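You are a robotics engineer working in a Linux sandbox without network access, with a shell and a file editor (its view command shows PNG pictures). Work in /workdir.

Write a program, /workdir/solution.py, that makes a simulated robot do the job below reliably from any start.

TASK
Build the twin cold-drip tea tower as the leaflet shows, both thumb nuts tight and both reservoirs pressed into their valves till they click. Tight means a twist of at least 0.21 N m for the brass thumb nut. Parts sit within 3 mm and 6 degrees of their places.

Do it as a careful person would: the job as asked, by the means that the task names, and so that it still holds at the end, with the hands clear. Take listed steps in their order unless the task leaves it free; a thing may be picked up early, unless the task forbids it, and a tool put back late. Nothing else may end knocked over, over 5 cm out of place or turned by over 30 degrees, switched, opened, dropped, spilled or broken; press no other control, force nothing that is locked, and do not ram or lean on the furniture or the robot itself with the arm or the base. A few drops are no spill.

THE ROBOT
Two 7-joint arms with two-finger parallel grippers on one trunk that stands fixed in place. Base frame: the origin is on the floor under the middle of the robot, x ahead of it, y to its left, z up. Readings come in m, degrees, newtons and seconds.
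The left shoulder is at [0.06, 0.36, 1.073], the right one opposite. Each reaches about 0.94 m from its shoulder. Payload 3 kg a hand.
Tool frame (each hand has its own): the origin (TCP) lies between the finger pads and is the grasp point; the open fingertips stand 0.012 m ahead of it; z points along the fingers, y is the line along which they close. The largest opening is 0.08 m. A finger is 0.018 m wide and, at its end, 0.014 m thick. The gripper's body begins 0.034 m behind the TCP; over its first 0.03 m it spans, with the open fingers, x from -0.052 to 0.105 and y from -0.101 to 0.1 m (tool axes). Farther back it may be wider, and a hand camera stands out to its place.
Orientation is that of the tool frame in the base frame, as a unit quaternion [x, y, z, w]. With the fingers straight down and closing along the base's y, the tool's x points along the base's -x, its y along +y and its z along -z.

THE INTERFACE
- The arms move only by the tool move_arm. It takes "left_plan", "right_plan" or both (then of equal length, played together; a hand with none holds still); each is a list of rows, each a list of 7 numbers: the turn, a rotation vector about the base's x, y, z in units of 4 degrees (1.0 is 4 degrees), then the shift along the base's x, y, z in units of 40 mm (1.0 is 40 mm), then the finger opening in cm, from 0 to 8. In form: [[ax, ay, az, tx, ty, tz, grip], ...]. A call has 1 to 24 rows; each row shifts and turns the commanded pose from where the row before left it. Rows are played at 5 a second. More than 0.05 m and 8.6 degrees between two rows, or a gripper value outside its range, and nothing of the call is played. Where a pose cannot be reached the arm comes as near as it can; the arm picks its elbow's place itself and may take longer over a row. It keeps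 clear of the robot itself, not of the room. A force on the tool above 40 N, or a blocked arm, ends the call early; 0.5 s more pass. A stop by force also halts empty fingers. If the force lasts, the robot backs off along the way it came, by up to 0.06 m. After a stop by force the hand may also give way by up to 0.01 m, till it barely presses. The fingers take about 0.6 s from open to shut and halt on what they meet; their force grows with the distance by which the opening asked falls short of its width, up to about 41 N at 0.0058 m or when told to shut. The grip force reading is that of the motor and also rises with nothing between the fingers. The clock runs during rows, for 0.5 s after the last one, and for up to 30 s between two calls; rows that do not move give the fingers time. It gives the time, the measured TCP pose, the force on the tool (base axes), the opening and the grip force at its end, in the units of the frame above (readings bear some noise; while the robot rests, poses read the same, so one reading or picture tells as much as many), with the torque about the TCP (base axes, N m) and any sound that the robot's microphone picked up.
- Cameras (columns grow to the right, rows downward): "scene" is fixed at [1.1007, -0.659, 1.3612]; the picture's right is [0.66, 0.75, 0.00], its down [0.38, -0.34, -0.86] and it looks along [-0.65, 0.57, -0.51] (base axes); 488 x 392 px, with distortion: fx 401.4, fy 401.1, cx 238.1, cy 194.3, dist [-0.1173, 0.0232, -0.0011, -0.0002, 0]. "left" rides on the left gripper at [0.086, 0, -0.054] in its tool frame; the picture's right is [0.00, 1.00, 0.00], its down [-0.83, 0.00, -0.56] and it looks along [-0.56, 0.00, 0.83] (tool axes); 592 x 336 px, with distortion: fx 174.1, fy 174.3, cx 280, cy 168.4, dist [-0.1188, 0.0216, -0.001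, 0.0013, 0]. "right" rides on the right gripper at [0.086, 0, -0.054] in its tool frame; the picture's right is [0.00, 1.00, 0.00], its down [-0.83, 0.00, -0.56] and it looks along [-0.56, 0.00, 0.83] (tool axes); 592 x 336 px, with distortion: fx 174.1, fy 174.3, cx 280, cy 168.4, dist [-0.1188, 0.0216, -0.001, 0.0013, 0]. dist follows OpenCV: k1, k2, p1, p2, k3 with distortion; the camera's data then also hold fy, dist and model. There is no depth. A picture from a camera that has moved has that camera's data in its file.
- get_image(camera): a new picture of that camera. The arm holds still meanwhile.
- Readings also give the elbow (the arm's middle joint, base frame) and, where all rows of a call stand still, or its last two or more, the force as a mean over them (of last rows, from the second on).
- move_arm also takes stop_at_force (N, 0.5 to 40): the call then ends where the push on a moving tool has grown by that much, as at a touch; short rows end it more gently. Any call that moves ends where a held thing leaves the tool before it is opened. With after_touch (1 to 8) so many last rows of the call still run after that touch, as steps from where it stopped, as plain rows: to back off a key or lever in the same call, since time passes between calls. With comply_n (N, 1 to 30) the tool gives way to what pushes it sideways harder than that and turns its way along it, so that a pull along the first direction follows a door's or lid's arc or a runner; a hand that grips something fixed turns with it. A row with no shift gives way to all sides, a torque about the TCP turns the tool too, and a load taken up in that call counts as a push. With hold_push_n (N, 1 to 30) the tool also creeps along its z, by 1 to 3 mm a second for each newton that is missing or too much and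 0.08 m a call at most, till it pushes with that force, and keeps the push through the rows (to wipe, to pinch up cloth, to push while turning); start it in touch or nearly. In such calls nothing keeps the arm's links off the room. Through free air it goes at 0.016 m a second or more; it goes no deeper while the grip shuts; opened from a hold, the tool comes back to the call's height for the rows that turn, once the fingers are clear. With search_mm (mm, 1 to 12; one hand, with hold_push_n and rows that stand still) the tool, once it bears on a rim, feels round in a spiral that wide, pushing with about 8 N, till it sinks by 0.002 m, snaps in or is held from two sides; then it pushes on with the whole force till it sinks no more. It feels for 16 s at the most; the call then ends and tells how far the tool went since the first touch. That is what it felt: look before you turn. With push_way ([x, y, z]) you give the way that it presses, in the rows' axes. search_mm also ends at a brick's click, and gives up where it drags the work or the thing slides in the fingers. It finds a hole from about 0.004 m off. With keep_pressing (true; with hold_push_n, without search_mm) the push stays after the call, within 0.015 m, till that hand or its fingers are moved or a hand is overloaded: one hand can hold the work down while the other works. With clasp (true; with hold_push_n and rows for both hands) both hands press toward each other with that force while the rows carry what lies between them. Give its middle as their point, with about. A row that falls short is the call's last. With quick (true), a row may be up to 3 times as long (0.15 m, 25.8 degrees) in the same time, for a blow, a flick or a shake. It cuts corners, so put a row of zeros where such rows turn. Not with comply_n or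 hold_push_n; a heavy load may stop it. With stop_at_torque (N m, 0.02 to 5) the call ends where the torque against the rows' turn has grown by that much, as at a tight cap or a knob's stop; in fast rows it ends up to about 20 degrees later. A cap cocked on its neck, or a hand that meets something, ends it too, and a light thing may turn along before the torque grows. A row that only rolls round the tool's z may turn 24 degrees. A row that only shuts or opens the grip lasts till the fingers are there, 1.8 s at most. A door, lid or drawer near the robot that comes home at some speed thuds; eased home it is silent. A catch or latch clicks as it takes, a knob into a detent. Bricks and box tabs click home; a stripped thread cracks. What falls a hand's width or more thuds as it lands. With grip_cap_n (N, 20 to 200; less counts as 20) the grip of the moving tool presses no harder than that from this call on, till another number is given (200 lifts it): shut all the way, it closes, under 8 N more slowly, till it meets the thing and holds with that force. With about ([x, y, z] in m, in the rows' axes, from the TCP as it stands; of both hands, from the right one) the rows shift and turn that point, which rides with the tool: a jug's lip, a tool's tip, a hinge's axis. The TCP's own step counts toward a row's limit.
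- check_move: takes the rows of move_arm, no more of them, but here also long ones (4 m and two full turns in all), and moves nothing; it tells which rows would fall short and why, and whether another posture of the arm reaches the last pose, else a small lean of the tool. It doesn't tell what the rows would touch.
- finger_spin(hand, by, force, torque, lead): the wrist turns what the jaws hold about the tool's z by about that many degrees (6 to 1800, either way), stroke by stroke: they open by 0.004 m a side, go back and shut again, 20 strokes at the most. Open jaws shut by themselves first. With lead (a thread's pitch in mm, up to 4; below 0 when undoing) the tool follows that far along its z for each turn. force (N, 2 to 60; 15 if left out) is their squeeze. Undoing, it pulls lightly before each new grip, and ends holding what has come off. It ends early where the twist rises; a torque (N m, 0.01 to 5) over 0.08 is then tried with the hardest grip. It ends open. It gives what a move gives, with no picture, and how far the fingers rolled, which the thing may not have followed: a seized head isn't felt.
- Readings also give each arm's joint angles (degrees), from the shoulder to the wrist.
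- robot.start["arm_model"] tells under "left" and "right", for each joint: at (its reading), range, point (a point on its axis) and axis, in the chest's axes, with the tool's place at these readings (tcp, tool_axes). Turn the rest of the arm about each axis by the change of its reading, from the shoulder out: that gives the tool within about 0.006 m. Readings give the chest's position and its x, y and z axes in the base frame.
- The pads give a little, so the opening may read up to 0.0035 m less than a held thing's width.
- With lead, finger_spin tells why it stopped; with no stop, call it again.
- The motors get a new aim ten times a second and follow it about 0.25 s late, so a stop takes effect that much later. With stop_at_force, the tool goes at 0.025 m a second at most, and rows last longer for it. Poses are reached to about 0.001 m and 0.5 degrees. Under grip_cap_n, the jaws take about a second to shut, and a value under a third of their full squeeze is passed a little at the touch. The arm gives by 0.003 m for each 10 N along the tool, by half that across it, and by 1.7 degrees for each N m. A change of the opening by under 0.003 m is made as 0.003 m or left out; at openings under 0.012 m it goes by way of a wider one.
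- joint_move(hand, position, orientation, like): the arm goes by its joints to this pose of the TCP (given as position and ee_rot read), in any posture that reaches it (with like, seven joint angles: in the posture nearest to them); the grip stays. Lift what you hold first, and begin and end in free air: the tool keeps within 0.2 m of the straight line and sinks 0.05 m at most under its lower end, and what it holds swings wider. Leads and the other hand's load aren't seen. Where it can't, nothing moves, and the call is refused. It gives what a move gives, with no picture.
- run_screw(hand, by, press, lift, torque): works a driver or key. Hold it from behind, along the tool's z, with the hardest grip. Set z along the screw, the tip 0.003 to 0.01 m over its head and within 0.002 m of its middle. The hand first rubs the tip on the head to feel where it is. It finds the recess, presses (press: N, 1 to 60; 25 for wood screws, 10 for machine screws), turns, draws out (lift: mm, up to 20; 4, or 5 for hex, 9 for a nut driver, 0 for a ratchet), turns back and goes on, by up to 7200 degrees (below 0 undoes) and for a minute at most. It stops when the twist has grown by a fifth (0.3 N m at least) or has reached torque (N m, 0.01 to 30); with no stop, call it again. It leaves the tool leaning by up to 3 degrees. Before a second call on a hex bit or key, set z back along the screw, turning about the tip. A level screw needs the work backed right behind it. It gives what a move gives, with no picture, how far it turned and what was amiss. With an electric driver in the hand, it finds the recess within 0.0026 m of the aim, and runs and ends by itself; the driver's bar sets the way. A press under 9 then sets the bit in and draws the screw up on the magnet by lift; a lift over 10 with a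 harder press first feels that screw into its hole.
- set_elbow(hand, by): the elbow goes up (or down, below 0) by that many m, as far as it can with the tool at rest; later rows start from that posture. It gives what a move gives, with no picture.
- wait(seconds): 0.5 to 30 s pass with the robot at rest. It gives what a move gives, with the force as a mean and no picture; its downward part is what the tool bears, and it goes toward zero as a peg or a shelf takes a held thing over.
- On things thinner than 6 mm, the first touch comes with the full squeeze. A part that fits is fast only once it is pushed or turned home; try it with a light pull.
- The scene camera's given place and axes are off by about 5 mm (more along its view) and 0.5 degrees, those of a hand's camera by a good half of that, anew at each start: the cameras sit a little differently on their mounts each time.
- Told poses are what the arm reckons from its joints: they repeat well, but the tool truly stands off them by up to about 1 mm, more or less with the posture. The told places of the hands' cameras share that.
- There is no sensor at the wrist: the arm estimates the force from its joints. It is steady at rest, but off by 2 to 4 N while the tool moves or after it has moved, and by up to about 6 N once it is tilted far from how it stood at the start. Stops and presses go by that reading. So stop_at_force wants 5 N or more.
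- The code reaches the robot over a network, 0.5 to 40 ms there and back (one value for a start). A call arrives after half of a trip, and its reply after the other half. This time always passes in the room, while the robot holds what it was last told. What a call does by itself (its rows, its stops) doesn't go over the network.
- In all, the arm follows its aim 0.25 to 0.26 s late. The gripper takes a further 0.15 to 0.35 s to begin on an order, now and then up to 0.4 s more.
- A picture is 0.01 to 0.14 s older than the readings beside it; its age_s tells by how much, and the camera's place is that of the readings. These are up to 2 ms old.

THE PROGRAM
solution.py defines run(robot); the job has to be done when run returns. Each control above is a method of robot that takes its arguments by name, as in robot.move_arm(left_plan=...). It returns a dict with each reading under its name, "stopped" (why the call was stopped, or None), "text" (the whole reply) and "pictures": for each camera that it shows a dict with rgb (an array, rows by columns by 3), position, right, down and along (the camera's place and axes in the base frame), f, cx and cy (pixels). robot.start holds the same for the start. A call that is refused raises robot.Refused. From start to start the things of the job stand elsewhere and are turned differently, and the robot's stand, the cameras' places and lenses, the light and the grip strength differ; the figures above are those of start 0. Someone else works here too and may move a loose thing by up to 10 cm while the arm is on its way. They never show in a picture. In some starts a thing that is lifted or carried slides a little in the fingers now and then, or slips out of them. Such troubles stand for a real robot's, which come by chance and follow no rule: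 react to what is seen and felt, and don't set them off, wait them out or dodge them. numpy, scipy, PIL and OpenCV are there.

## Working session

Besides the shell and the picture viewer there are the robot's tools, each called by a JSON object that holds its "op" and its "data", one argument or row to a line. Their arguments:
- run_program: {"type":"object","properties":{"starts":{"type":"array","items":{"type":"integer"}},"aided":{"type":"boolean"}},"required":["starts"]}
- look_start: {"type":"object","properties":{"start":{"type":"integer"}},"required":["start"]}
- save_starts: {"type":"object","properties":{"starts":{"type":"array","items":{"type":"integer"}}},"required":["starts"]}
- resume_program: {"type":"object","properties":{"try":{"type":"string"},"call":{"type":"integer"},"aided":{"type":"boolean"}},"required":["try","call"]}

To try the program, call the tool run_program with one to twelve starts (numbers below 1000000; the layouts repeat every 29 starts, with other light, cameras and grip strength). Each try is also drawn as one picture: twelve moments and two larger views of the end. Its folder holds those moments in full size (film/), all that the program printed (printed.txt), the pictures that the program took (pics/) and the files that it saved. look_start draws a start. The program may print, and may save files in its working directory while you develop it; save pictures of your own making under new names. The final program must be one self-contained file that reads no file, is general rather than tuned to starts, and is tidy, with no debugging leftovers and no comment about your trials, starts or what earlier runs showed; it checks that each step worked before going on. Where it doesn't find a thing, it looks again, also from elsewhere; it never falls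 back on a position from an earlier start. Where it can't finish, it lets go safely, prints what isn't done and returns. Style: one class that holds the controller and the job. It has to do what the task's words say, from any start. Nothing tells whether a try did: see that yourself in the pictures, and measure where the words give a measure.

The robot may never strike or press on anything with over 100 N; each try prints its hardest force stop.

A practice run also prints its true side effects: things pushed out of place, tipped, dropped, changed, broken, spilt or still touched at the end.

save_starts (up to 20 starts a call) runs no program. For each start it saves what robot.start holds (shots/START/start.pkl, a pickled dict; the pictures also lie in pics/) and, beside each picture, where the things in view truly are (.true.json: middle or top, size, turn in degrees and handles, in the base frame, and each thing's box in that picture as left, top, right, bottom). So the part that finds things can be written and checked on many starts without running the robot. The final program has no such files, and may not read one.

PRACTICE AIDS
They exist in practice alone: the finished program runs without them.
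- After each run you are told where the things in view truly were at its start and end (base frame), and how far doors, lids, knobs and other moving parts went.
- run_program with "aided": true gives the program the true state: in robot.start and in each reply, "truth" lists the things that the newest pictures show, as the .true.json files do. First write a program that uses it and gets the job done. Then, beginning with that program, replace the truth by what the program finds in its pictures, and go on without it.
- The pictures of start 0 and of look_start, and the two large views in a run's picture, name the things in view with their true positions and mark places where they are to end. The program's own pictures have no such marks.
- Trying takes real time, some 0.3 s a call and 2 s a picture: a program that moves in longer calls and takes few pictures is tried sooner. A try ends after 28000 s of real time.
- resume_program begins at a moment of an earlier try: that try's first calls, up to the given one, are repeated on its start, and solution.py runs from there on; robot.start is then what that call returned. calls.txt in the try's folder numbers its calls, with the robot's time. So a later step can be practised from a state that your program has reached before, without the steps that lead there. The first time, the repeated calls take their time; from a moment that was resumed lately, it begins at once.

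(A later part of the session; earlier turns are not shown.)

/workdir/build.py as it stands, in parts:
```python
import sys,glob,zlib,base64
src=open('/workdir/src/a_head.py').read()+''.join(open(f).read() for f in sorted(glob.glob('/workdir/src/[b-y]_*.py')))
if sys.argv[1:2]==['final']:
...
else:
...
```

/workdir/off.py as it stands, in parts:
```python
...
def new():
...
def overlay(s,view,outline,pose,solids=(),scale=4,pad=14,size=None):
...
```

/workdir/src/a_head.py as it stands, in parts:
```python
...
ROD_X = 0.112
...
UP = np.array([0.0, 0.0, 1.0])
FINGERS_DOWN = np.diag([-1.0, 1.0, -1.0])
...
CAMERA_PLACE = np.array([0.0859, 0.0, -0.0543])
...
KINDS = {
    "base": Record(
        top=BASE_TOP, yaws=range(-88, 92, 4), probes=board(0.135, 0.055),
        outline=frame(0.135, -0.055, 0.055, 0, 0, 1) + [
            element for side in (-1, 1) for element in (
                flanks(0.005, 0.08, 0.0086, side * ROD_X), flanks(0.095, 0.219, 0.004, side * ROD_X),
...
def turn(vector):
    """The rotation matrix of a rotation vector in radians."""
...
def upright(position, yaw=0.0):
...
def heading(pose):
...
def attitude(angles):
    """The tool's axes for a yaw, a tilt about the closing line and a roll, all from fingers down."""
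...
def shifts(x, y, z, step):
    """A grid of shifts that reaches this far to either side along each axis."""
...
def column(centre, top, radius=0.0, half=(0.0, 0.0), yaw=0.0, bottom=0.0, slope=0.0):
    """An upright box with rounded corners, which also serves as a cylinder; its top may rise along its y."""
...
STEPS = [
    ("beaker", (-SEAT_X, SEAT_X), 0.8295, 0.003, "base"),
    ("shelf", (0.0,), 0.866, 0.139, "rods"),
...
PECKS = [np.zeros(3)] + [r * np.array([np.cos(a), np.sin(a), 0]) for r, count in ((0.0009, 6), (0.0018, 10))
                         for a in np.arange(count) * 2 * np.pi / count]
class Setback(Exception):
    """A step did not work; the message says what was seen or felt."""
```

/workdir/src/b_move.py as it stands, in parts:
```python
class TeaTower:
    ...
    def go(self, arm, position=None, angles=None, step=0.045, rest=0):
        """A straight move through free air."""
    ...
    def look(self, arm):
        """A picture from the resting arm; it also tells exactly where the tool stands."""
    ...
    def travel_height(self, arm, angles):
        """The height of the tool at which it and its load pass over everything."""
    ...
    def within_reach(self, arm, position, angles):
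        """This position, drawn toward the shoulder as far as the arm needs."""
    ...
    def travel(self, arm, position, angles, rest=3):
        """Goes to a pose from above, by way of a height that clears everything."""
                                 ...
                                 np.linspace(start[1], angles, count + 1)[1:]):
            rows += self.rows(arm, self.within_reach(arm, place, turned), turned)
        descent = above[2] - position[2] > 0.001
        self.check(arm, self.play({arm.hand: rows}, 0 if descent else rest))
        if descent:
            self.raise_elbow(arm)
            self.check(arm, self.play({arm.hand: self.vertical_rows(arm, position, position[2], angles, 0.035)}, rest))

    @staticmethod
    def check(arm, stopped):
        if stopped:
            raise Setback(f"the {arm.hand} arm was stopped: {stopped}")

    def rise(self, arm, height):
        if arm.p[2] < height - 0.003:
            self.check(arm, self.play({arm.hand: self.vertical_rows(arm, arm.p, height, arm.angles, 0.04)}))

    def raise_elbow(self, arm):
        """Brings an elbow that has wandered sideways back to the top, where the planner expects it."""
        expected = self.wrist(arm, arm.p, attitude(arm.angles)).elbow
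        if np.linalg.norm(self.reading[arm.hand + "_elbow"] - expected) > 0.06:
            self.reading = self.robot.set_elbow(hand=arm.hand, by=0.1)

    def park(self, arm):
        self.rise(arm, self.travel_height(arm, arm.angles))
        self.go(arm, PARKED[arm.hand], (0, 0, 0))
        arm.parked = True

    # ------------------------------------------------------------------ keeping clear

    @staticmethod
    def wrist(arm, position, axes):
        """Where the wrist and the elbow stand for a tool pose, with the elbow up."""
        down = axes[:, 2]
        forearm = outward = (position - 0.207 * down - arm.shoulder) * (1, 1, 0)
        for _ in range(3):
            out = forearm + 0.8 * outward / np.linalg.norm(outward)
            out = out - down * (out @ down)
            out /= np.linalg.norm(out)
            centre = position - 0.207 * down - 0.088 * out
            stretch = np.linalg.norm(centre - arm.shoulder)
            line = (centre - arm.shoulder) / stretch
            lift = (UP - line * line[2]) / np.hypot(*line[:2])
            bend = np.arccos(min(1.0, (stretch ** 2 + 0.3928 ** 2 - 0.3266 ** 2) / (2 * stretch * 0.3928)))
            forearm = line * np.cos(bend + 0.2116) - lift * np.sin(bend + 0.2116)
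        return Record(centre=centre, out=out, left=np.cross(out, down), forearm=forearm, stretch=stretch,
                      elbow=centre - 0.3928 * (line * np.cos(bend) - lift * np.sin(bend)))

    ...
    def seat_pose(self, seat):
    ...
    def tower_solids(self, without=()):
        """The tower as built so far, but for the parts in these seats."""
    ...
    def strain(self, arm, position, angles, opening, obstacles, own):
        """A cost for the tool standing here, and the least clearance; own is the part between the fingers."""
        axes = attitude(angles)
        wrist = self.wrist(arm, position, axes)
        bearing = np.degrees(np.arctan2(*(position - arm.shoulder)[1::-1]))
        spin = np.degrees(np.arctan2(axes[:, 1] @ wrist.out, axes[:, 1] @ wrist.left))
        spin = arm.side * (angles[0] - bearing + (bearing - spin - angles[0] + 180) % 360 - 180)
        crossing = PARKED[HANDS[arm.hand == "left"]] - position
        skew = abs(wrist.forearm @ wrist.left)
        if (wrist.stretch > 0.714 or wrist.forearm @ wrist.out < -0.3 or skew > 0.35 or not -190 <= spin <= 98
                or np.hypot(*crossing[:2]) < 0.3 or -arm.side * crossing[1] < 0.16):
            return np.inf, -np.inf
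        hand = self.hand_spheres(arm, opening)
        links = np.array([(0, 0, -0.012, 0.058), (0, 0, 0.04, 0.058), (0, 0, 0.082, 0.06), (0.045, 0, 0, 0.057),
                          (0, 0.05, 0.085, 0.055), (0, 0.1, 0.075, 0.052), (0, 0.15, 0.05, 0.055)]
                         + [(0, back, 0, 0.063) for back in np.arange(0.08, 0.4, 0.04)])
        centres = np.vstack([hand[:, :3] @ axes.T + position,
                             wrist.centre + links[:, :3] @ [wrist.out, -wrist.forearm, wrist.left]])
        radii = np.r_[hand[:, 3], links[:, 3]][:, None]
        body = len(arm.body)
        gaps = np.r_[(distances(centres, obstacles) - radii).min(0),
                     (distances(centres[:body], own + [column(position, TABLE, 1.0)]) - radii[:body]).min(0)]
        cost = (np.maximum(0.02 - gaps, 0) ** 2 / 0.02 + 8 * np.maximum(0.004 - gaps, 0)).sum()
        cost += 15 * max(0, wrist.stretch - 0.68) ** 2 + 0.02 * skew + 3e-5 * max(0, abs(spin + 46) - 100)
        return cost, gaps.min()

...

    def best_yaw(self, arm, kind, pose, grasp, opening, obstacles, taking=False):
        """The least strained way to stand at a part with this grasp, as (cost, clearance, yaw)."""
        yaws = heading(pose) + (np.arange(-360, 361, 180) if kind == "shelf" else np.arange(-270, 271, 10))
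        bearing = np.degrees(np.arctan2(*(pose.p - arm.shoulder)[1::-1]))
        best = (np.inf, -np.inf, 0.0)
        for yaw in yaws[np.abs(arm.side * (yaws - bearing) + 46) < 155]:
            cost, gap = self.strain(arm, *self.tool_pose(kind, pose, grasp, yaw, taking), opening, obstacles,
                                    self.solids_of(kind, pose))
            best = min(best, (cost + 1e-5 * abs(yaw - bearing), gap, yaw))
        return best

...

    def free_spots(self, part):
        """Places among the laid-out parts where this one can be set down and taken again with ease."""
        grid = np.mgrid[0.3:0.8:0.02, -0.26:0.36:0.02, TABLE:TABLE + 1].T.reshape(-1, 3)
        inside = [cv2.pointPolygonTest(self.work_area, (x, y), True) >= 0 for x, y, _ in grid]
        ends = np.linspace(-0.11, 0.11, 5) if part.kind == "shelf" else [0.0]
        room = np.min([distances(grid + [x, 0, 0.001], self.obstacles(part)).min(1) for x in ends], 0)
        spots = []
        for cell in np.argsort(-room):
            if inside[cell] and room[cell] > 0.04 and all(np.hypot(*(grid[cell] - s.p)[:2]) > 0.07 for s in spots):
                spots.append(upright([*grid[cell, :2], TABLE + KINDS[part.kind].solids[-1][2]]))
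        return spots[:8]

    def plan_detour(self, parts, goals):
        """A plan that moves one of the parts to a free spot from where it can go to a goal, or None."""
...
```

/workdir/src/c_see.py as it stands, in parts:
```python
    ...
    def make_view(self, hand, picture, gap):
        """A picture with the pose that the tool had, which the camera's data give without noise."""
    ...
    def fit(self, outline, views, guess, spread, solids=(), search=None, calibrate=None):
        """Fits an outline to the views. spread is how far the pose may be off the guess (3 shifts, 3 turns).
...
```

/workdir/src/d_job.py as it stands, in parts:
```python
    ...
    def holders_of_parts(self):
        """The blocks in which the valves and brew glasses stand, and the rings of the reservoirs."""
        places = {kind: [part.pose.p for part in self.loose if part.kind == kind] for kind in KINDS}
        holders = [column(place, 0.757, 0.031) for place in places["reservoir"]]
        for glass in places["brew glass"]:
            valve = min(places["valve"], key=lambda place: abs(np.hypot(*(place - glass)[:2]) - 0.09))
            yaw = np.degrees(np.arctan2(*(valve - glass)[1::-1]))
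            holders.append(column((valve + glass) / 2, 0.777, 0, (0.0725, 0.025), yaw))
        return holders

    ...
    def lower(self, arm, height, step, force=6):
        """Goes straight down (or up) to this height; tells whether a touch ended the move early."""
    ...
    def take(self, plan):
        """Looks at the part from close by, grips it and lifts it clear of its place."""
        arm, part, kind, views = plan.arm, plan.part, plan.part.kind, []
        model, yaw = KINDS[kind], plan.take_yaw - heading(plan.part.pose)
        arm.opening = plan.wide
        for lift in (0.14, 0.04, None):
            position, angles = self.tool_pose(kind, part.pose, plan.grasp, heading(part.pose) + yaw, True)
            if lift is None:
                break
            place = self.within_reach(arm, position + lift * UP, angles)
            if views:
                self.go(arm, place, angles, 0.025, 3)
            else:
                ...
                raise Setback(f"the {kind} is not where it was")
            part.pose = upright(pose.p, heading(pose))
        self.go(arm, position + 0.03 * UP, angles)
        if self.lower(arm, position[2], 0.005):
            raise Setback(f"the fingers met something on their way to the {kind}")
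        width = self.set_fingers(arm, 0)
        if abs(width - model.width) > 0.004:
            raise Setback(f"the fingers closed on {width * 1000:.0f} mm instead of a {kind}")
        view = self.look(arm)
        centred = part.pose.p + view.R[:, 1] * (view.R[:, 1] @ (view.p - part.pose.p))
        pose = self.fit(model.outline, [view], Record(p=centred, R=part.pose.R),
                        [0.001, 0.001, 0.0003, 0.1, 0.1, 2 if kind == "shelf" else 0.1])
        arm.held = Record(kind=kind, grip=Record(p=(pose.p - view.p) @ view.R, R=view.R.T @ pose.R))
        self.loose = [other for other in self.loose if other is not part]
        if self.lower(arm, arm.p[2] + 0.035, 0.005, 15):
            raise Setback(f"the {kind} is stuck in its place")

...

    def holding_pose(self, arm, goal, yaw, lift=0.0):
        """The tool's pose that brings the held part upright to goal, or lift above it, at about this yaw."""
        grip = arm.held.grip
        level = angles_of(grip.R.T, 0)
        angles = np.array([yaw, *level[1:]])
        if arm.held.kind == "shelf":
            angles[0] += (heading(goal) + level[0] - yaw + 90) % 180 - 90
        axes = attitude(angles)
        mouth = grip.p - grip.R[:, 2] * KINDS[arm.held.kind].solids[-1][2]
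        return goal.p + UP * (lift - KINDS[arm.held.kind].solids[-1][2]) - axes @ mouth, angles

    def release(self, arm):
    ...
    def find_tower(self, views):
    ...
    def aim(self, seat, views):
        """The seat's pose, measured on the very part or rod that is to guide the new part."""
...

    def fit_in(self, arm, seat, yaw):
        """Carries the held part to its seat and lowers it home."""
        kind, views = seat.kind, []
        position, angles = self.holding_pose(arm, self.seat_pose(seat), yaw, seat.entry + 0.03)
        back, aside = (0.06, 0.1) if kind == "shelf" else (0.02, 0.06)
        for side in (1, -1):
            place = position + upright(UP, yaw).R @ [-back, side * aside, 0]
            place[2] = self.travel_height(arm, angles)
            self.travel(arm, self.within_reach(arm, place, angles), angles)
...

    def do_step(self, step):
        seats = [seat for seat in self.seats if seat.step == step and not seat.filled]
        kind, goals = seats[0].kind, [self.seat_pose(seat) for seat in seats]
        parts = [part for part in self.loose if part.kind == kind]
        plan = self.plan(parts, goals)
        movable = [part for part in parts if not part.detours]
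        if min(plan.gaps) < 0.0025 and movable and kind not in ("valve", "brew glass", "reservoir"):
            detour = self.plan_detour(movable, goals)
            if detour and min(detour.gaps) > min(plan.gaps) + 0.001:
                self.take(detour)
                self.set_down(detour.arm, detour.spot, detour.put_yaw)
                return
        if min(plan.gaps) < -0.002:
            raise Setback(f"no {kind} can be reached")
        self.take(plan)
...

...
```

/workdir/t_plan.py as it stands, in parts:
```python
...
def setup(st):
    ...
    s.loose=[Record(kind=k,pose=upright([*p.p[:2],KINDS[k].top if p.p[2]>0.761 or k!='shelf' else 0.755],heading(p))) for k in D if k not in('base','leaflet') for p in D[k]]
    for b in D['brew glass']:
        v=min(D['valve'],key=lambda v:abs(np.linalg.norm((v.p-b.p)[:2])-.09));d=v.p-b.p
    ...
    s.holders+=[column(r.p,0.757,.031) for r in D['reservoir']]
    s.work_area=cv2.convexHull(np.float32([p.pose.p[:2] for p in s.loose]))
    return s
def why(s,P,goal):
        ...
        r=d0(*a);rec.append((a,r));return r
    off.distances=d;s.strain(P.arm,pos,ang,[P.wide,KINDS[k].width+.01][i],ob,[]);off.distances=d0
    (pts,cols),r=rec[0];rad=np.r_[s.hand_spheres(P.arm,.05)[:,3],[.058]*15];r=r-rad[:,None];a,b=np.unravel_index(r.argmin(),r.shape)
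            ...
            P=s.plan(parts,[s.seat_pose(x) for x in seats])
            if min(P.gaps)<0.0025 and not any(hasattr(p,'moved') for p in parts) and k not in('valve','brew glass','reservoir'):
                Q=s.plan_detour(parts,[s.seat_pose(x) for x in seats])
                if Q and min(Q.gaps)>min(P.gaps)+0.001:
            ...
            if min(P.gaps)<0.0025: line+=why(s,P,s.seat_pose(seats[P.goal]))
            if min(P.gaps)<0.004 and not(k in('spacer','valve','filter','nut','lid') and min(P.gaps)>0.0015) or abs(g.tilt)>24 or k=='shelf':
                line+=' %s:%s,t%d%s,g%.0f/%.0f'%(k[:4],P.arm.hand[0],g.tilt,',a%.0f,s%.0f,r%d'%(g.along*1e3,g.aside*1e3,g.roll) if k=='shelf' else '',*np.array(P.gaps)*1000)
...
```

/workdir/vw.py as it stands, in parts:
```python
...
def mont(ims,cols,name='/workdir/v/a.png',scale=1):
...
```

View /workdir/runs/012_start0/film.png

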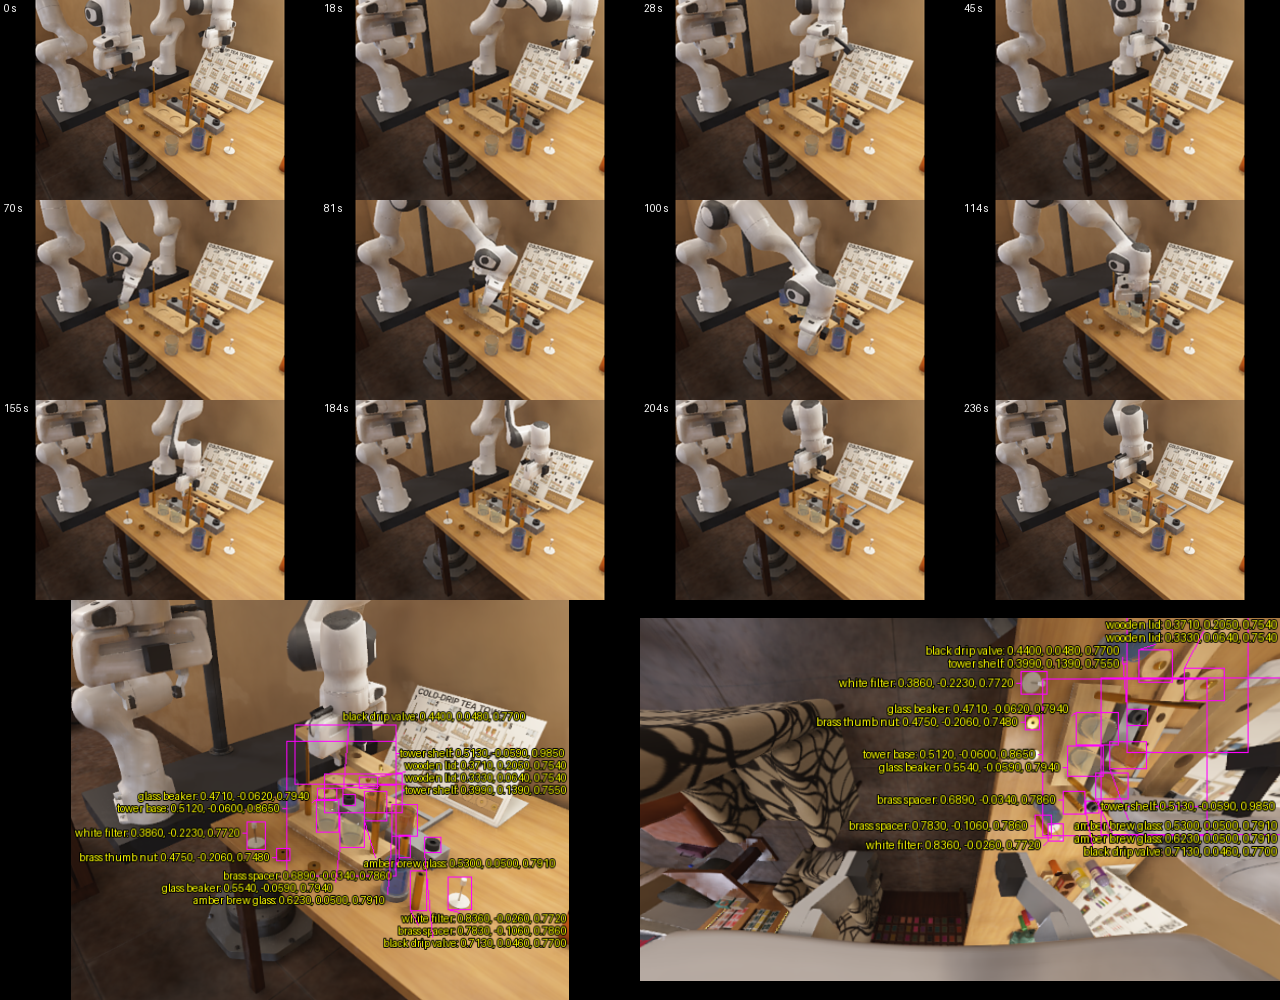

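```bash
cd /workdir; cat > an.py <<'E'
from off import *
import off,json,os
from vw import mont,hs,vs
class U(pickle.Unpickler):
    def find_class(s,m,n):
        return getattr(off,n) if m.startswith('<') else super().find_class(m,n)
def rundir(run): return glob.glob(f'/workdir/runs/{run}*')[0]
def load(run):
    L=U(open(rundir(run)+'/log.pkl','rb')).load();L['dir']=rundir(run);L['s']=new();return L
def picfile(L,i):
    if 'files' not in L:
        L['files']={}
        J=[(f,np.array(json.load(open(f))['position'])) for f in sorted(glob.glob(L['dir']+'/pics/*.json')) if not f.endswith('true.json') and not os.path.basename(f).startswith('000')]
        k=0
        for j in sorted(L['views']):
            while np.abs(J[k][1]-L['views'][j][1]['position']).max()>1e-4 or L['views'][j][0] not in J[k][0]: k+=1
            L['files'][j]=J[k][0][:-5]+'.png';k+=1
    return L['files'][i]
def raw(L,i): return cv2.imread(picfile(L,i))
def view(L,i):
    h,p,gap,_=L['views'][i];v=L['s'].make_view(h,{**p,'rgb':raw(L,i)[...,::-1]},gap);v.id=i;return v
def views_of(L,f):
    for h,m in f['mounts'].items(): L['s'].arms[h].mount=Record(p=m.p.copy(),R=m.R.copy())
    V=[]
    for i,p,R,ld in f['views']:
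        v=view(L,i);v.p,v.R,v.load=p,R,ld;V.append(v)
    return V
def fits(L,by=None,i=None): return [f for f in L['log'] if f['what']=='fit' and (by is None or f['by'].startswith(by)) and (i is None or f['views'][-1][0]==i)]
def show(L,f,size=400,only=None):
    V=views_of(L,f)
    return [overlay(L['s'],v,f['outline'],f['result'],f['solids'],size=size) for v in (V if only is None else V[-only:])]
E
cat > /tmp/a.py <<'E'
import sys; sys.path.insert(0,'/workdir')
from an import *
L=load('012')
mont([raw(L,i) for i in (98,118,124,128,130,135)],2)
for l in L['log']:
    if l['what']=='look': print(l['id'],l['by'],(l['got'][0]-l['sent'][0])*1000,l['got'][1]-l['sent'][1],(np.array(l['elbow'])-L['s'].wrist(L['s'].arms[L['views'][l['id']][0]],l['got'][0],attitude(l['got'][1])).elbow)*1000)
E
python /tmp/a.py
```

```text
4 sweep [0.25 1.01 0.02] [-0.05  0.05 -0.02] [-26.68 -41.25  -3.21]
5 sweep [0.68 0.14 0.22] [-0.03 -0.08 -0.01] [-34.63  55.52  -5.91]
7 sweep [ 0.05 -0.03  0.13] [-0.06  0.05 -0.05] [ -8.39 -17.86  -0.91]
8 sweep [ 0.56 -0.05 -0.3 ] [-0.02 -0.06 -0.02] [-12.73  26.61  -1.53]
10 sweep [-0.24 -0.24 -0.07] [-0.07  0.04 -0.03] [-0.93 -1.12 -0.08]
11 sweep [-0.02  0.24  0.22] [-0.02 -0.08 -0.03] [-1.15  1.75  0.09]
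13 sweep [-0.47  0.73 -0.11] [-0.05  0.07 -0.01] [2.54 7.87 0.1 ]
14 sweep [-0.82  0.22 -0.47] [-0.02 -0.08 -0.05] [  3.54 -13.85   0.41]
16 sweep [ 0.25 -0.34 -0.02] [ 0.4  -0.05 -0.03] [ 2.54  8.82 -0.44]
17 sweep [0.16 0.06 0.37] [-0.02  0.35  0.3 ] [  4.24 -15.54  -0.52]
20 calibrate [-0.32 -0.14  0.03] [-0.32 -0.26  0.3 ] [-4.99 -5.68  0.22]
22 calibrate [ 0.57  0.25 -0.29] [ 0.18  0.26 -0.1 ] [ 8.17  9.67 -0.77]
24 calibrate [-0.53  0.36  0.09] [-0.03 -0.   -0.04] [28.8  14.84 -2.5 ]
26 calibrate [ 0.69  0.17 -0.58] [ 0.15 -0.01  0.  ] [28.69 33.48 -5.33]
29 calibrate [ 1.28 -0.6   0.86] [-0.2  -0.05 -0.16] [-13.62  20.82  -0.32]
31 calibrate [-0.57 -0.11 -0.06] [ 0.36 -0.02 -0.13] [-3.56  4.32  0.57]
33 calibrate [ 1.05 -0.07 -0.17] [-0.04 -0.05  0.3 ] [-1.27  0.65 -0.14]
35 calibrate [-0.22 -0.25 -0.21] [ 0.    0.34 -0.3 ] [  5.   -11.09   0.68]
39 take [0.09 0.94 0.89] [-0.01 -0.28  0.16] [-13.4   16.76  -0.52]
41 take [-0.43  0.48  0.3 ] [-0.02 -0.28  0.19] [ 0.07 -0.96  0.56]
45 take [ 0.34 -0.51 -0.33] [-0.23  0.22 -0.31] [  8.25 -10.38  -0.09]
49 fit_in [-0.25  0.68  0.29] [ 0.41  0.01 -0.17] [ 3.66 -5.62  0.54]
51 fit_in [ 0.19 -0.61 -0.3 ] [-0.44  0.1   0.07] [ 3.06 -5.61  0.03]
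54 fit_in [-0.03  0.26  0.93] [0.09 0.07 0.11] [ 16.88 -23.54  -1.11]
56 fit_in [ 0.03  0.03 -0.06] [ 0.08 -0.25 -0.13] [ 18.35 -25.25  -0.99]
58 fit_in [-0.1 -0.1 -0.3] [0.27 0.17 0.35] [ 19.18 -25.57  -1.74]
64 fit_in [0.1  0.27 0.01] [-0.25  0.05 -0.18] [ 15.6  -21.91  -0.79]
68 take [ 0.05  0.06 -0.47] [ 0.02 -0.23 -0.05] [ 2.73 -8.87  0.23]
70 take [0.03 0.45 0.3 ] [-0.02 -0.03 -0.04] [  3.04 -11.04   0.12]
74 take [-0.07 -0.24 -0.44] [-0.   -0.03 -0.12] [  2.75 -11.73  -0.27]
78 fit_in [ 0.02 -0.37 -0.47] [-0.13  0.25  0.09] [ 3.44 -6.91  0.8 ]
80 fit_in [-0.22  0.68  0.14] [-0.03 -0.27  0.05] [-1.51  2.52 -0.07]
83 fit_in [ 0.42 -0.71  0.9 ] [0.02 0.12 0.24] [ 3.15 -6.79  0.47]
85 fit_in [-0.28  0.55  0.1 ] [ 0.42  0.18 -0.09] [ 3.9  -8.24 -0.44]
87 fit_in [ 0.29 -0.18 -0.75] [-0.07 -0.02 -0.04] [ 4.05 -7.81  0.3 ]
93 fit_in [-0.26  0.03  0.27] [-0.1  -0.1  -0.05] [ 2.92 -5.96 -0.26]
98 take [-1.68 -0.33  1.03] [ 0.07 -0.    0.02] [-0.12 -0.76 -0.1 ]
100 take [ 0.24  0.14 -0.16] [ 0.13  0.   -0.01] [23.99 49.97 -4.33]
104 take [0.54 0.16 0.19] [-0.33  0.03 -0.04] [26.86 56.16 -5.02]
110 set_down [-0.88  0.   -0.08] [-0.06 -0.26  0.19] [13.64 14.76 -0.49]
118 take [0.11 0.81 0.87] [ 0.27 -0.   -0.4 ] [ 4.66 15.52  0.05]
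120 take [ 0.28 -1.17 -0.27] [0.11 0.06 0.22] [ 7.11 23.42 -1.32]
124 take [0.12 0.42 0.23] [-0.4   0.08  0.17] [ 8.09 28.19 -1.72]
128 fit_in [-0.02  0.58 -0.35] [-0.1  -0.09 -0.34] [ 1.35  0.82 -0.12]
130 fit_in [-0.51  0.12 -0.02] [ 0.13 -0.04  0.37] [37.17 25.82 -6.54]
133 fit_in [ 0.21 -0.46  0.12] [ 0.2   0.13 -0.14] [26.79 26.84 -3.32]
135 fit_in [-0.32  0.11  0.29] [ 0.22  0.16 -0.14] [30.06 29.88 -4.05]
137 fit_in [ 0.24 -0.31 -0.14] [-0.37 -0.22  0.2 ] [29.76 30.85 -4.45]
```

View /workdir/v/a.png

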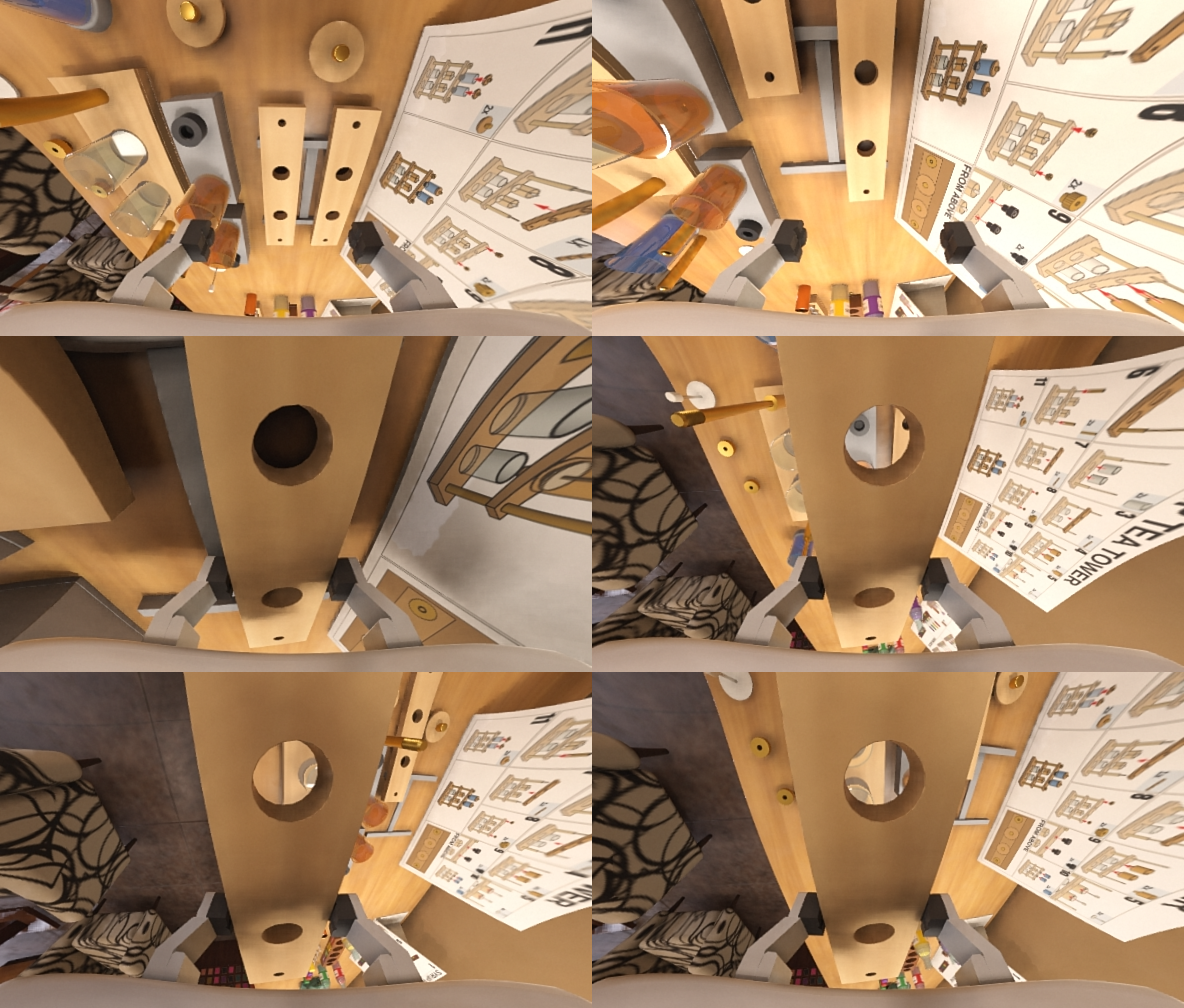

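```bash
cd /workdir; python - <<'E'
b=open('src/b_move.py').read()
old=b[b.index('    @staticmethod\n    def grasps'):b.index('    def free_spots')]
new='''    @staticmethod
    def grasps(kind, final):
        """The ways to hold a part, the plainest first. A nut goes onto its rod only from straight above."""
        tilts = range(-30, 31, 10) if kind == "shelf" else (0,) if kind == "nut" and final else range(-40, 49, 8)
        alongs = np.arange(-0.095, 0.1, 0.01) if kind == "shelf" else (0.0,)
        dodges = [(0.0, 0)] + [(side * aside, -side * roll) for side in (-1, 1) if kind == "shelf"
                               for aside, roll in ((0, 4), (0.005, 4), (0.005, 8), (0.011, 8), (0.011, 12))]
        found = [Record(tilt=tilt, along=along, aside=aside, roll=roll,
                        opening=min(0.08, KINDS[kind].width + (0.012 + 2 * abs(aside) if kind == "shelf" else 0.02)),
                        cost=3e-4 * abs(tilt) + 0.08 * abs(along) + 0.5 * abs(aside) + 1.5e-3 * abs(roll))
                 for tilt in tilts for along in alongs for aside, roll in dodges]
        return sorted(found, key=lambda grasp: grasp.cost)

    def plan(self, parts, goals, final=True):
        """Chooses which of the parts goes to which goal pose, with which arm and grasp."""
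        kind, best = parts[0].kind, Record(cost=np.inf, gaps=(-np.inf, -np.inf))
        for part in parts:
            obstacles, puts = np.float32(self.obstacles(part)), {}
            for grasp in self.grasps(kind, final):
                for arm in self.arms.values():
                    cost, key = grasp.cost + 0.002 * arm.parked, (arm.hand, grasp.tilt, grasp.along)
                    if cost < best.cost and key not in puts:
                        puts[key] = min(self.best_yaw(arm, kind, goal, grasp, obstacles, False) + (number,)
                                        for number, goal in enumerate(goals))
                    if cost < best.cost and cost + puts[key][0] < best.cost:
                        take, put = self.best_yaw(arm, kind, part.pose, grasp, obstacles, True), puts[key]
                        if cost + take[0] + put[0] < best.cost:
                            best = Record(cost=cost + take[0] + put[0], part=part, goal=put[3], arm=arm, grasp=grasp,
                                          take_yaw=take[2], put_yaw=put[2], gaps=(take[1], put[1]))
        return best

'''
b=b.replace(old,new)
b=b.replace('def best_yaw(self, arm, kind, pose, grasp, opening, obstacles, taking=False):','def best_yaw(self, arm, kind, pose, grasp, obstacles, taking):')
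b=b.replace('''        best = (np.inf, -np.inf, 0.0)
''','''        best, opening = (np.inf, -np.inf, 0.0), grasp.opening if taking else KINDS[kind].width + 0.01
''')
b=b.replace('''        body = len(arm.body)
''','''        body = len(arm.body)
        centres[body:len(hand), 2] += 0.002
''')
open('src/b_move.py','w').write(b)
d=open('src/d_job.py').read()
d=d.replace('arm.opening = plan.wide','arm.opening = plan.grasp.opening')
d=d.replace('''        holders = [column(place, 0.757, 0.031) for place in places["reservoir"]]
''','''        holders = [column(place, 0.757, 0.031) for place in places["reservoir"]]
        holders += [column(part.pose.p, 0.752, 0, (0.09, 0.05), heading(part.pose))
                    for part in self.loose if part.kind == "shelf" and part.pose.p[2] > 0.761]
''')
open('src/d_job.py','w').write(d)
t=open('t_plan.py').read()
t=t.replace('[P.wide,','[P.grasp.opening,')
old=t[t.index("    for b in D['brew glass']"):t.index('    s.work_area')]
t=t.replace(old,'    s.holders=s.holders_of_parts()\n')
t=t.replace("not any(hasattr(p,'moved') for p in parts)","not all(hasattr(p,'moved') for p in parts)").replace("s.plan_detour(parts,","s.plan_detour([p for p in parts if not hasattr(p,'moved')],")
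t=t.replace("if min(P.gaps)<0.004 and not(k in('spacer','valve','filter','nut','lid') and min(P.gaps)>0.0015) or","if min(P.gaps)<0.0035 or")
open('t_plan.py','w').write(t)
E
export OMP_NUM_THREADS=1; (python t_plan.py $(seq 0 14) > v/o1.txt 2>&1 &); timeout 560 python t_plan.py $(seq 15 28) > v/o2.txt 2>&1; sleep 20; cat v/o1.txt v/o2.txt
```

```text
0  shel:l,t0,a25,s0,r0,g4/20 filt:l,t-32,g16/5 shel:l,t0,a5,s0,r0,g5/30 [nut:r,t-16,a0,g16/22 was -14] T33
1  shel:l,t0,a35,s0,r0,g4/17 shel:l,t-10,a-95,s-5,r4,g4/16 [nut:r,t-24,a0,g18/19 was -6] [nut:r,t-24,a0,g4/19 was -6] T32
2  <[547. 249.] yaw1 pt447/486[ -5. -43.   5.] ob42[547. 249.   0. 752.]> shel:l,t0,a25,s0,r4,g2/20 shel:l,t0,a5,s0,r0,g5/30 [nut:r,t-16,a0,g20/16 was -29] [nut:r,t-24,a0,g19/19 was -29] T32
3  beak:l,t-32,g13/10 shel:l,t0,a25,s0,r0,g5/20 spac:l,t-32,g14/10 spac:l,t48,g20/10 <[672. 272.] yaw2 pt449/486[  4. -51.   5.] ob43[675. 186.   0. 752.]> shel:l,t-20,a-95,s-11,r8,g2/14 [nut:r,t-16,a0,g19/31 was -11] [nut:r,t-32,a0,g-32/3 was -inf] rese:r,t-32,g15/15 T35
4  shel:l,t0,a45,s0,r0,g5/10 shel:l,t20,a95,s0,r0,g9/14 [nut:r,t-16,a0,g19/16 was -7] <[ 600. -200.] yaw40 pt473/486[  48.  110. -207.] ob22[518. -57.   0. 973.]> nut:r,t0,g2/6 [nut:r,t48,a0,g5/7 was -39] <[ 600. -200.] yaw40 pt473/486[  48.  110. -207.] ob22[518. -57.   0. 973.]> nut:r,t0,g2/6 T30
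5  shel:l,t0,a25,s0,r0,g5/20 spac:l,t-32,g29/10 shel:l,t0,a-5,s0,r0,g5/27 [nut:r,t-16,a0,g23/22 was -18] [nut:r,t24,a0,g17/17 was -40] rese:r,t-32,g15/15 T29
6  shel:l,t10,a25,s0,r0,g3/8 shel:l,t0,a5,s0,r0,g5/30 [nut:r,t-8,a0,g14/23 was 2] [nut:r,t-24,a0,g8/19 was -37] T36
7  shel:l,t0,a25,s11,r-12,g29/20 shel:l,t10,a95,s-5,r4,g4/16 nut:r,t0,g3/6 [nut:r,t-8,a0,g22/21 was -1] T28
8  shel:l,t0,a25,s0,r0,g5/20 filt:l,t-40,g12/5 shel:l,t0,a-15,s0,r0,g5/26 [nut:r,t16,a0,g22/30 was -14] T26
9  shel:l,t0,a25,s0,r0,g5/20 shel:l,t0,a-5,s0,r0,g5/27 [nut:r,t-24,a0,g19/16 was -27] T31
10  shel:l,t0,a25,s0,r0,g5/20 <[901. -43.] yaw190 pt473/486[-116.  -33. -207.] ob9[592.  10.   0. 866.]> filt:r,t48,g-24/5 spac:l,t-32,g31/10 shel:l,t10,a95,s-5,r4,g4/16 [nut:l,t32,a0,g16/16 was -14] [nut:l,t40,a0,g-9/15 was -14] rese:r,t-32,g6/15 T38
11  <[647. 250.] yaw-4 pt85/486[-22.  93. -44.] ob0[613. 308.   0. 740.]> shel:l,t10,a15,s0,r4,g2/16 shel:l,t0,a-5,s0,r0,g5/27 [nut:r,t-16,a0,g13/19 was -15] [nut:l,t-16,a0,g14/17 was -inf] T34
12  shel:l,t0,a45,s0,r0,g5/10 shel:l,t-10,a-95,s0,r0,g7/16 [nut:l,t40,a0,g-17/17 was -inf] T29
13  shel:l,t0,a35,s0,r0,g5/17 shel:l,t0,a-45,s0,r0,g5/30 [nut:r,t-8,a0,g9/19 was -19] [nut:r,t-24,a0,g19/16 was -26] T35
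15  shel:l,t0,a25,s0,r0,g5/20 shel:l,t-10,a-95,s0,r4,g29/16 T22
16  <[904. -90.] yaw180 pt361/486[-48.  12. -68.] ob32[ 813. -120.   28.  824.]> beak:r,t48,g-14/5 shel:l,t10,a15,s0,r0,g4/16 spac:l,t-40,g15/10 spac:l,t-40,g15/10 shel:l,t0,a5,s0,r0,g5/30 [nut:r,t-16,a0,g20/31 was -15] T27
17  beak:l,t24,g3/16 shel:l,t0,a35,s0,r0,g5/17 shel:l,t0,a5,s0,r0,g5/30 [nut:r,t16,a0,g15/12 was -34] T26
18  beak:l,t-32,g14/12 <[653. 305.] yaw-1 pt85/486[-22.  93. -44.] ob0[549. 357.   0. 740.]> shel:l,t10,a15,s-5,r4,g0/16 spac:l,t-32,g10/10 shel:l,t0,a5,s0,r0,g5/30 [nut:r,t-16,a0,g18/22 was -5] rese:r,t-32,g15/15 T26
19  shel:l,t0,a25,s0,r0,g5/20 shel:l,t0,a5,s0,r0,g5/30 [nut:r,t-24,a0,g19/19 was -17] <[ 780. -200.] yaw10 pt475/486[ 128.   79. -241.] ob22[498. -64.   0. 973.]> nut:r,t0,g2/6 T30
20  shel:l,t0,a35,s0,r0,g5/17 shel:l,t10,a95,s0,r0,g7/16 [nut:r,t-8,a0,g9/32 was -4] T35
21  shel:l,t10,a15,s0,r4,g3/16 shel:l,t0,a5,s0,r0,g5/30 [nut:r,t-24,a0,g18/19 was -16] T36
22  shel:l,t0,a25,s0,r0,g5/20 filt:l,t-40,g20/5 shel:l,t0,a5,s0,r0,g5/30 [nut:r,t16,a0,g19/19 was 2] T37
23  shel:l,t0,a25,s0,r0,g5/20 shel:l,t0,a15,s0,r0,g5/34 [nut:r,t-24,a0,g19/19 was -26] T28
24  shel:l,t0,a25,s0,r0,g5/20 shel:l,t-10,a-95,s0,r0,g7/16 [nut:r,t-24,a0,g19/19 was -16] T33
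25  <[554. 222.] yaw-187 pt89/486[ 22.  93. -44.] ob10[534.  96.  27. 832.]> shel:l,t0,a45,s0,r0,g2/10 shel:l,t10,a95,s0,r0,g7/16 [nut:r,t-8,a0,g12/15 was 0] <[ 660. -146.] yaw70 pt473/486[  -7.  120. -207.] ob22[494. -34.   0. 973.]> nut:r,t0,g-23/6 T37
26  <[674. 296.] yaw-2 pt448/486[ -5. -48.  -4.] ob9[670. 210.   0. 767.]> shel:l,t10,a15,s-5,r4,g2/16 shel:l,t0,a-5,s0,r0,g5/27 [nut:r,t-24,a0,g19/17 was -17] T46
27  <[838. -57.] yaw-20 pt189/486[ 22.   5. -55.] ob20[779. -32.   9. 832.]> beak:l,t-32,g-2/11 shel:l,t10,a15,s0,r-4,g3/16 shel:l,t0,a5,s0,r0,g5/30 [nut:r,t-24,a0,g19/19 was -32] T30
28  shel:l,t0,a25,s0,r0,g5/20 <[861. -61.] yaw70 pt88/486[ 11.  93. -44.] ob18[759. -44.   9. 832.]> filt:r,t-32,g2/5 shel:l,t0,a55,s0,r0,g5/22 T31
```

```bash
cd /workdir; python - <<'E'
d=open('src/d_job.py').read()
old=d[d.index('        view = self.look(arm)\n        centred'):d.index('    def holding_pose')]
new='''        axes = part.pose.R.T @ attitude(angles)
        grip = Record(p=(part.pose.p - arm.p) @ attitude(angles), R=turn([0, np.arctan2(axes[2, 0], -axes[2, 2]), 0]) @ FINGERS_DOWN)
        view = self.look(arm)
        grip.p = (part.pose.p - view.p) @ view.R * (1, 0, 1)
        up = view.R[2] * (1, 0, 1) / np.hypot(view.R[2, 0], view.R[2, 2])
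        grip.R = np.c_[np.cross((0, 1, 0), up), (0, 1, 0), up]
        arm.held = Record(kind=kind, taken=grip, grip=grip)
        self.loose = [other for other in self.loose if other is not part]
        self.check_grip(arm, view)
        if self.lower(arm, arm.p[2] + 0.035, 0.005, 15):
            raise Setback(f"the {kind} is stuck in its place")

    def check_grip(self, arm, view):
        """Measures anew how the held part sits between the fingers."""
        held, model = arm.held, KINDS[arm.held.kind]
        if abs(self.reading[arm.hand + "_grip_width"] - model.width) > 0.004:
            raise Setback(f"the {held.kind} slipped out of the fingers")
        in_tool = Record(**{**vars(view), "p": np.zeros(3), "R": np.eye(3), "load": []})
        if held.kind == "shelf":
            pose = self.fit(model.outline, [in_tool], held.grip, [0.003, 0.002, 0.003, 1, 2, 0.5], (),
                            shifts(0.003, 0.002, 0.003, 0.001))
        else:
            pose = self.fit(model.outline, [in_tool], held.taken, [0.0007, 0.001, 0.0005, 0.2, 0.2, 0.2])
        held.grip = Record(p=pose.p, R=pose.R)

'''
d=d.replace(old,new)
d=d.replace('''        axes = part.pose.R.T @ attitude(angles)
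        grip = Record(p=(part.pose.p - arm.p) @ attitude(angles), R=turn([0, np.arctan2(axes[2, 0], -axes[2, 2]), 0]) @ FINGERS_DOWN)
        view = self.look(arm)
        grip.p = (part.pose.p - view.p) @ view.R * (1, 0, 1)
        up = view.R[2] * (1, 0, 1) / np.hypot(view.R[2, 0], view.R[2, 2])
        grip.R = np.c_[np.cross((0, 1, 0), up), (0, 1, 0), up]
''','''        view = self.look(arm)
        up = view.R[2] * (1, 0, 1) / np.hypot(view.R[2, 0], view.R[2, 2])
        grip = Record(p=(part.pose.p - view.p) @ view.R * (1, 0, 1), R=np.c_[np.cross((0, 1, 0), up), (0, 1, 0), up])
''')
old=d[d.index('    def fit_in(self'):d.index('    def do_step')]
new='''    def view_seat(self, arm, seat, yaw):
        """Pictures of the seat from places where the held part does not hide it."""
        goal, views = self.seat_pose(seat), []
        angles = self.holding_pose(arm, goal, yaw)[1]
        height, eye = self.travel_height(arm, angles), attitude(angles) @ CAMERA_PLACE
        back = 0.02 + (height + eye[2] - seat.top + KINDS[seat.kind].solids[-1][2]) * np.tan(np.radians(max(0, -angles[1])))
        spots = {"rod": [(0, 0.05), (0, -0.05)],
                 "rods": [(-ROD_X, 0.08), (ROD_X, 0.08), (ROD_X, -0.08), (-ROD_X, -0.08)]}.get(seat.guide, [(0, 0)])
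        for along, aside in spots:
            place = goal.p + upright(UP, angles[0]).R @ [along - back - abs(aside) / 3, aside, 0] - eye
            self.travel(arm, self.within_reach(arm, [*place[:2], height], angles), angles)
            views.append(self.look(arm))
        return views

    def fit_in(self, arm, seat, yaw):
        """Carries the held part to its seat and lowers it home."""
        kind, views = seat.kind, self.view_seat(arm, seat, yaw)
        self.check_grip(arm, views[-1])
        self.find_tower(views)
        goal = self.aim(seat, views)
        self.travel(arm, *self.holding_pose(arm, goal, yaw, seat.entry + 0.025))
        for lift in (0.006, 0.003):
            views.append(self.look(arm))
            self.check_grip(arm, views[-1])
            goal = self.aim(seat, views)
            self.go(arm, *self.holding_pose(arm, goal, yaw, seat.entry + lift), step=0.01, rest=3)
        home, angles = self.holding_pose(arm, goal, yaw)
        for offset in PECKS:
            if offset.any():
                self.go(arm, arm.p + 0.003 * UP)
                self.go(arm, home + offset + UP * (seat.entry + 0.003))
            if not self.lower(arm, home[2] + seat.entry - 0.005, 0.001) or arm.p[2] < home[2] + seat.entry - 0.0028:
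                break
            if kind == "nut":
                raise Setback("nut")
        else:
            raise Setback(f"the {kind} does not go in")
        if kind in ("nut", "reservoir"):
            raise Setback("nut")
        if arm.p[2] > home[2] + 0.008:
            self.lower(arm, home[2] + 0.005, 0.004, 8)
        if not self.lower(arm, home[2] - 0.008, 0.001):
            raise Setback(f"the {kind} found no seat")
        print("   home %.1f touch %.1f" % (home[2] * 1000, arm.p[2] * 1000))
        if arm.p[2] > home[2] + 0.004:
            raise Setback(f"the {kind} stuck above its seat")
        self.look(arm)
        self.release(arm)
        seat.filled = True
        self.go(arm, arm.p + 0.03 * UP, rest=3)
        self.fit(KINDS[kind].outline, [self.look(arm)], goal, [0.002, 0.002, 0.002, 0.1, 0.1, 1 if kind == "shelf" else 0.1],
                 self.tower_solids([seat]))

'''
d=d.replace(old,new)
d=d.replace('''self.fit(KINDS[kind].outline, [self.look(arm)], goal,''','''self.fit(KINDS[kind].outline, [self.look(arm)], goal,''')
d=d.replace('if min(plan.gaps) < 0.0025 and movable','if min(plan.gaps) < (-0.001 if kind == "shelf" else 0.0025) and movable')
open('src/d_job.py','w').write(d)
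a=open('src/a_head.py').read()
a=a.replace('0.8295, 0.003, "base"','0.827, 0.005, "base"')
open('src/a_head.py','w').write(a)
E
ls runs/012_start0/; python build.py runs/012_start0/state_093.pkl
```

```text
calls.txt
film
film.png
log.pkl
pics
printed.txt
solution.py
state_035.pkl
state_046.pkl
state_064.pkl
state_075.pkl
state_093.pkl
state_114.pkl
state_125.pkl
state_162.pkl
```

{"op": "resume_program", "data": {
  "try": "012_start0",
  "call": 93,
  "aided": true
}}

```text
start 0: the program ran to its end; ended at 167 s after 31 calls; force stops 0; side effects: tower shelf is still touched; picture: runs/013_start0/film.png
truly, at the start (base frame, m): tower base middle [0.512, -0.06, 0.865], turned 2.0 degrees; tower shelf middle [0.553, 0.146, 0.759], turned -1.0 degrees; glass beaker middle [0.308, -0.19, 0.773], turned 11.0 degrees; amber brew glass middle [0.53, 0.05, 0.791], turned 2.0 degrees; white filter middle [0.386, -0.223, 0.772], turned -7.0 degrees; brass spacer middle [0.689, -0.034, 0.786], turned 0.0 degrees; black drip valve middle [0.44, 0.048, 0.77], turned 2.0 degrees; wooden lid middle [0.333, 0.064, 0.754], turned -79.0 degrees; tower shelf middle [0.555, 0.232, 0.759], turned -1.0 degrees; glass beaker middle [0.673, -0.205, 0.773], turned -126.0 degrees; amber brew glass middle [0.623, 0.05, 0.791], turned -3.0 degrees; white filter middle [0.836, -0.026, 0.772], turned 119.0 degrees; brass spacer middle [0.783, -0.106, 0.786], turned -17.0 degrees; black drip valve middle [0.713, 0.046, 0.77], turned -3.0 degrees; wooden lid middle [0.371, 0.205, 0.754], turned -9.0 degrees; brass thumb nut middle [0.475, -0.206, 0.748], turned 32.0 degrees
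truly, at the end (base frame, m): tower base middle [0.512, -0.06, 0.865], turned 2.0 degrees; tower shelf middle [0.553, 0.146, 0.759], turned -1.0 degrees; glass beaker middle [0.471, -0.062, 0.794], turned 2.0 degrees; amber brew glass middle [0.53, 0.05, 0.791], turned 2.0 degrees; white filter middle [0.386, -0.223, 0.772], turned -7.0 degrees; brass spacer middle [0.689, -0.034, 0.786], turned 0.0 degrees; black drip valve middle [0.44, 0.048, 0.77], turned 2.0 degrees; wooden lid middle [0.333, 0.064, 0.754], turned -79.0 degrees; tower shelf middle [0.513, -0.06, 0.981], turned 2.0 degrees; glass beaker middle [0.554, -0.059, 0.794], turned 176.0 degrees; amber brew glass middle [0.623, 0.05, 0.791], turned -3.0 degrees; white filter middle [0.836, -0.026, 0.772], turned 119.0 degrees; brass spacer middle [0.783, -0.106, 0.786], turned -17.0 degrees; black drip valve middle [0.713, 0.046, 0.77], turned -3.0 degrees; wooden lid middle [0.371, 0.205, 0.754], turned -9.0 degrees; brass thumb nut middle [0.475, -0.206, 0.748], turned 32.0 degrees
 0.3  0.7] [ 0.   -0.01 -0.16] q1.00 n211
   take.locate  #100 p [555.2 234.1 766.7] d [-0.4  0.3 -0. ] [ 0.02 -0.04  0.04] q0.92 n436
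   lower #102 796.7->766.7 at 767.4  F [-1.1, 1.9, 3.0] M [-0.11, 0.09, 0.05]
   fingers 0.0 -> 52.9 gf 41.3
   check_grip   #104 p [24.4  2.4  2.2] d [-1.   2.4  0.4] [ 1.12  0.05 -0.01] q0.34 n81
   lower #105 767.7->802.7 at 802.6  F [0.4, 1.4, 0.0] M [-0.1, -0.02, -0.02]
 FIT #105 shelf 0.0
   check_grip   #115 p [25.6  2.1  0.3] d [ 1.2 -0.3 -1.9] [1.18 0.01 0.87] q0.44 n105
   find_tower   #115 p [513.5 -58.2 766. ] d [-0.5  1.3 -0. ] [-0.    0.   -0.19] q0.78 n67
   aim          #115 p [513.5 -58.3 988.7] d [-0.  -0.1 -1.3] [-0.    0.01  0.09] q0.71 n105
   check_grip   #118 p [26.   2.  -0.1] d [ 0.4 -0.1 -0.4] [2.46 0.51 0.32] q0.62 n148
   aim          #118 p [513.5 -58.3 988.7] d [-0.  -0.1 -1.3] [-0.    0.01  0.09] q0.71 n105
   check_grip   #120 p [26.   2.3  0. ] d [-0.   0.3  0.2] [ 2.21  0.14 -0.31] q0.79 n189
   aim          #120 p [513.5 -58.3 988.7] d [-0.  -0.1 -1.3] [-0.    0.01  0.09] q0.71 n105
   lower #122 1008.1->1000.1 at 1000.4  F [1.6, 0.8, 2.5] M [-0.03, 0.29, 0.18]
   lower #123 1000.1->871.1 at 989.2 TOUCH F [0.3, 1.0, 4.5] M [-0.01, 0.17, 0.17]
   lower #124 989.2->858.1 at 989.2 TOUCH F [0.2, 0.9, 4.7] M [-0.01, 0.18, 0.2]
   home 866.1 touch 989.2
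Traceback (most recent call last):
  File "solution.py", line 1127, in run
    d.build()
    ~~~~~~~^^
  File "solution.py", line 1052, in build
    self.do_step(min(seat.step for seat in self.seats if not seat.filled))
    ~~~~~~~~~~~~^^^^^^^^^^^^^^^^^^^^^^^^^^^^^^^^^^^^^^^^^^^^^^^^^^^^^^^^^^
  File "solution.py", line 1114, in do_step
    s.snap(('step',step));return super().do_step(step)
                                 ~~~~~~~~~~~~~~~^^^^^^
  File "solution.py", line 1046, in do_step
    self.fit_in(plan.arm, seats[plan.goal], plan.put_yaw)
    ~~~~~~~~~~~^^^^^^^^^^^^^^^^^^^^^^^^^^^^^^^^^^^^^^^^^^
  File "solution.py", line 1119, in fit_in
    s.snap(('fit_in',arm.hand,[i for i,x in enumerate(s.seats) if x is seat][0],yaw));print(' FIT #%d'%s.robot.n,seat.kind,seat.x);return super().fit_in(arm,seat,yaw)
                                                                                                                                          ~~~~~~~~~~~~~~^^^^^^^^^^^^^^
  File "solution.py", line 1023, in fit_in
    raise Setback(f"the {kind} stuck above its seat")
<run_path>.Setback: the shelf stuck above its seat
END #124 t167 real73 filled 2
```

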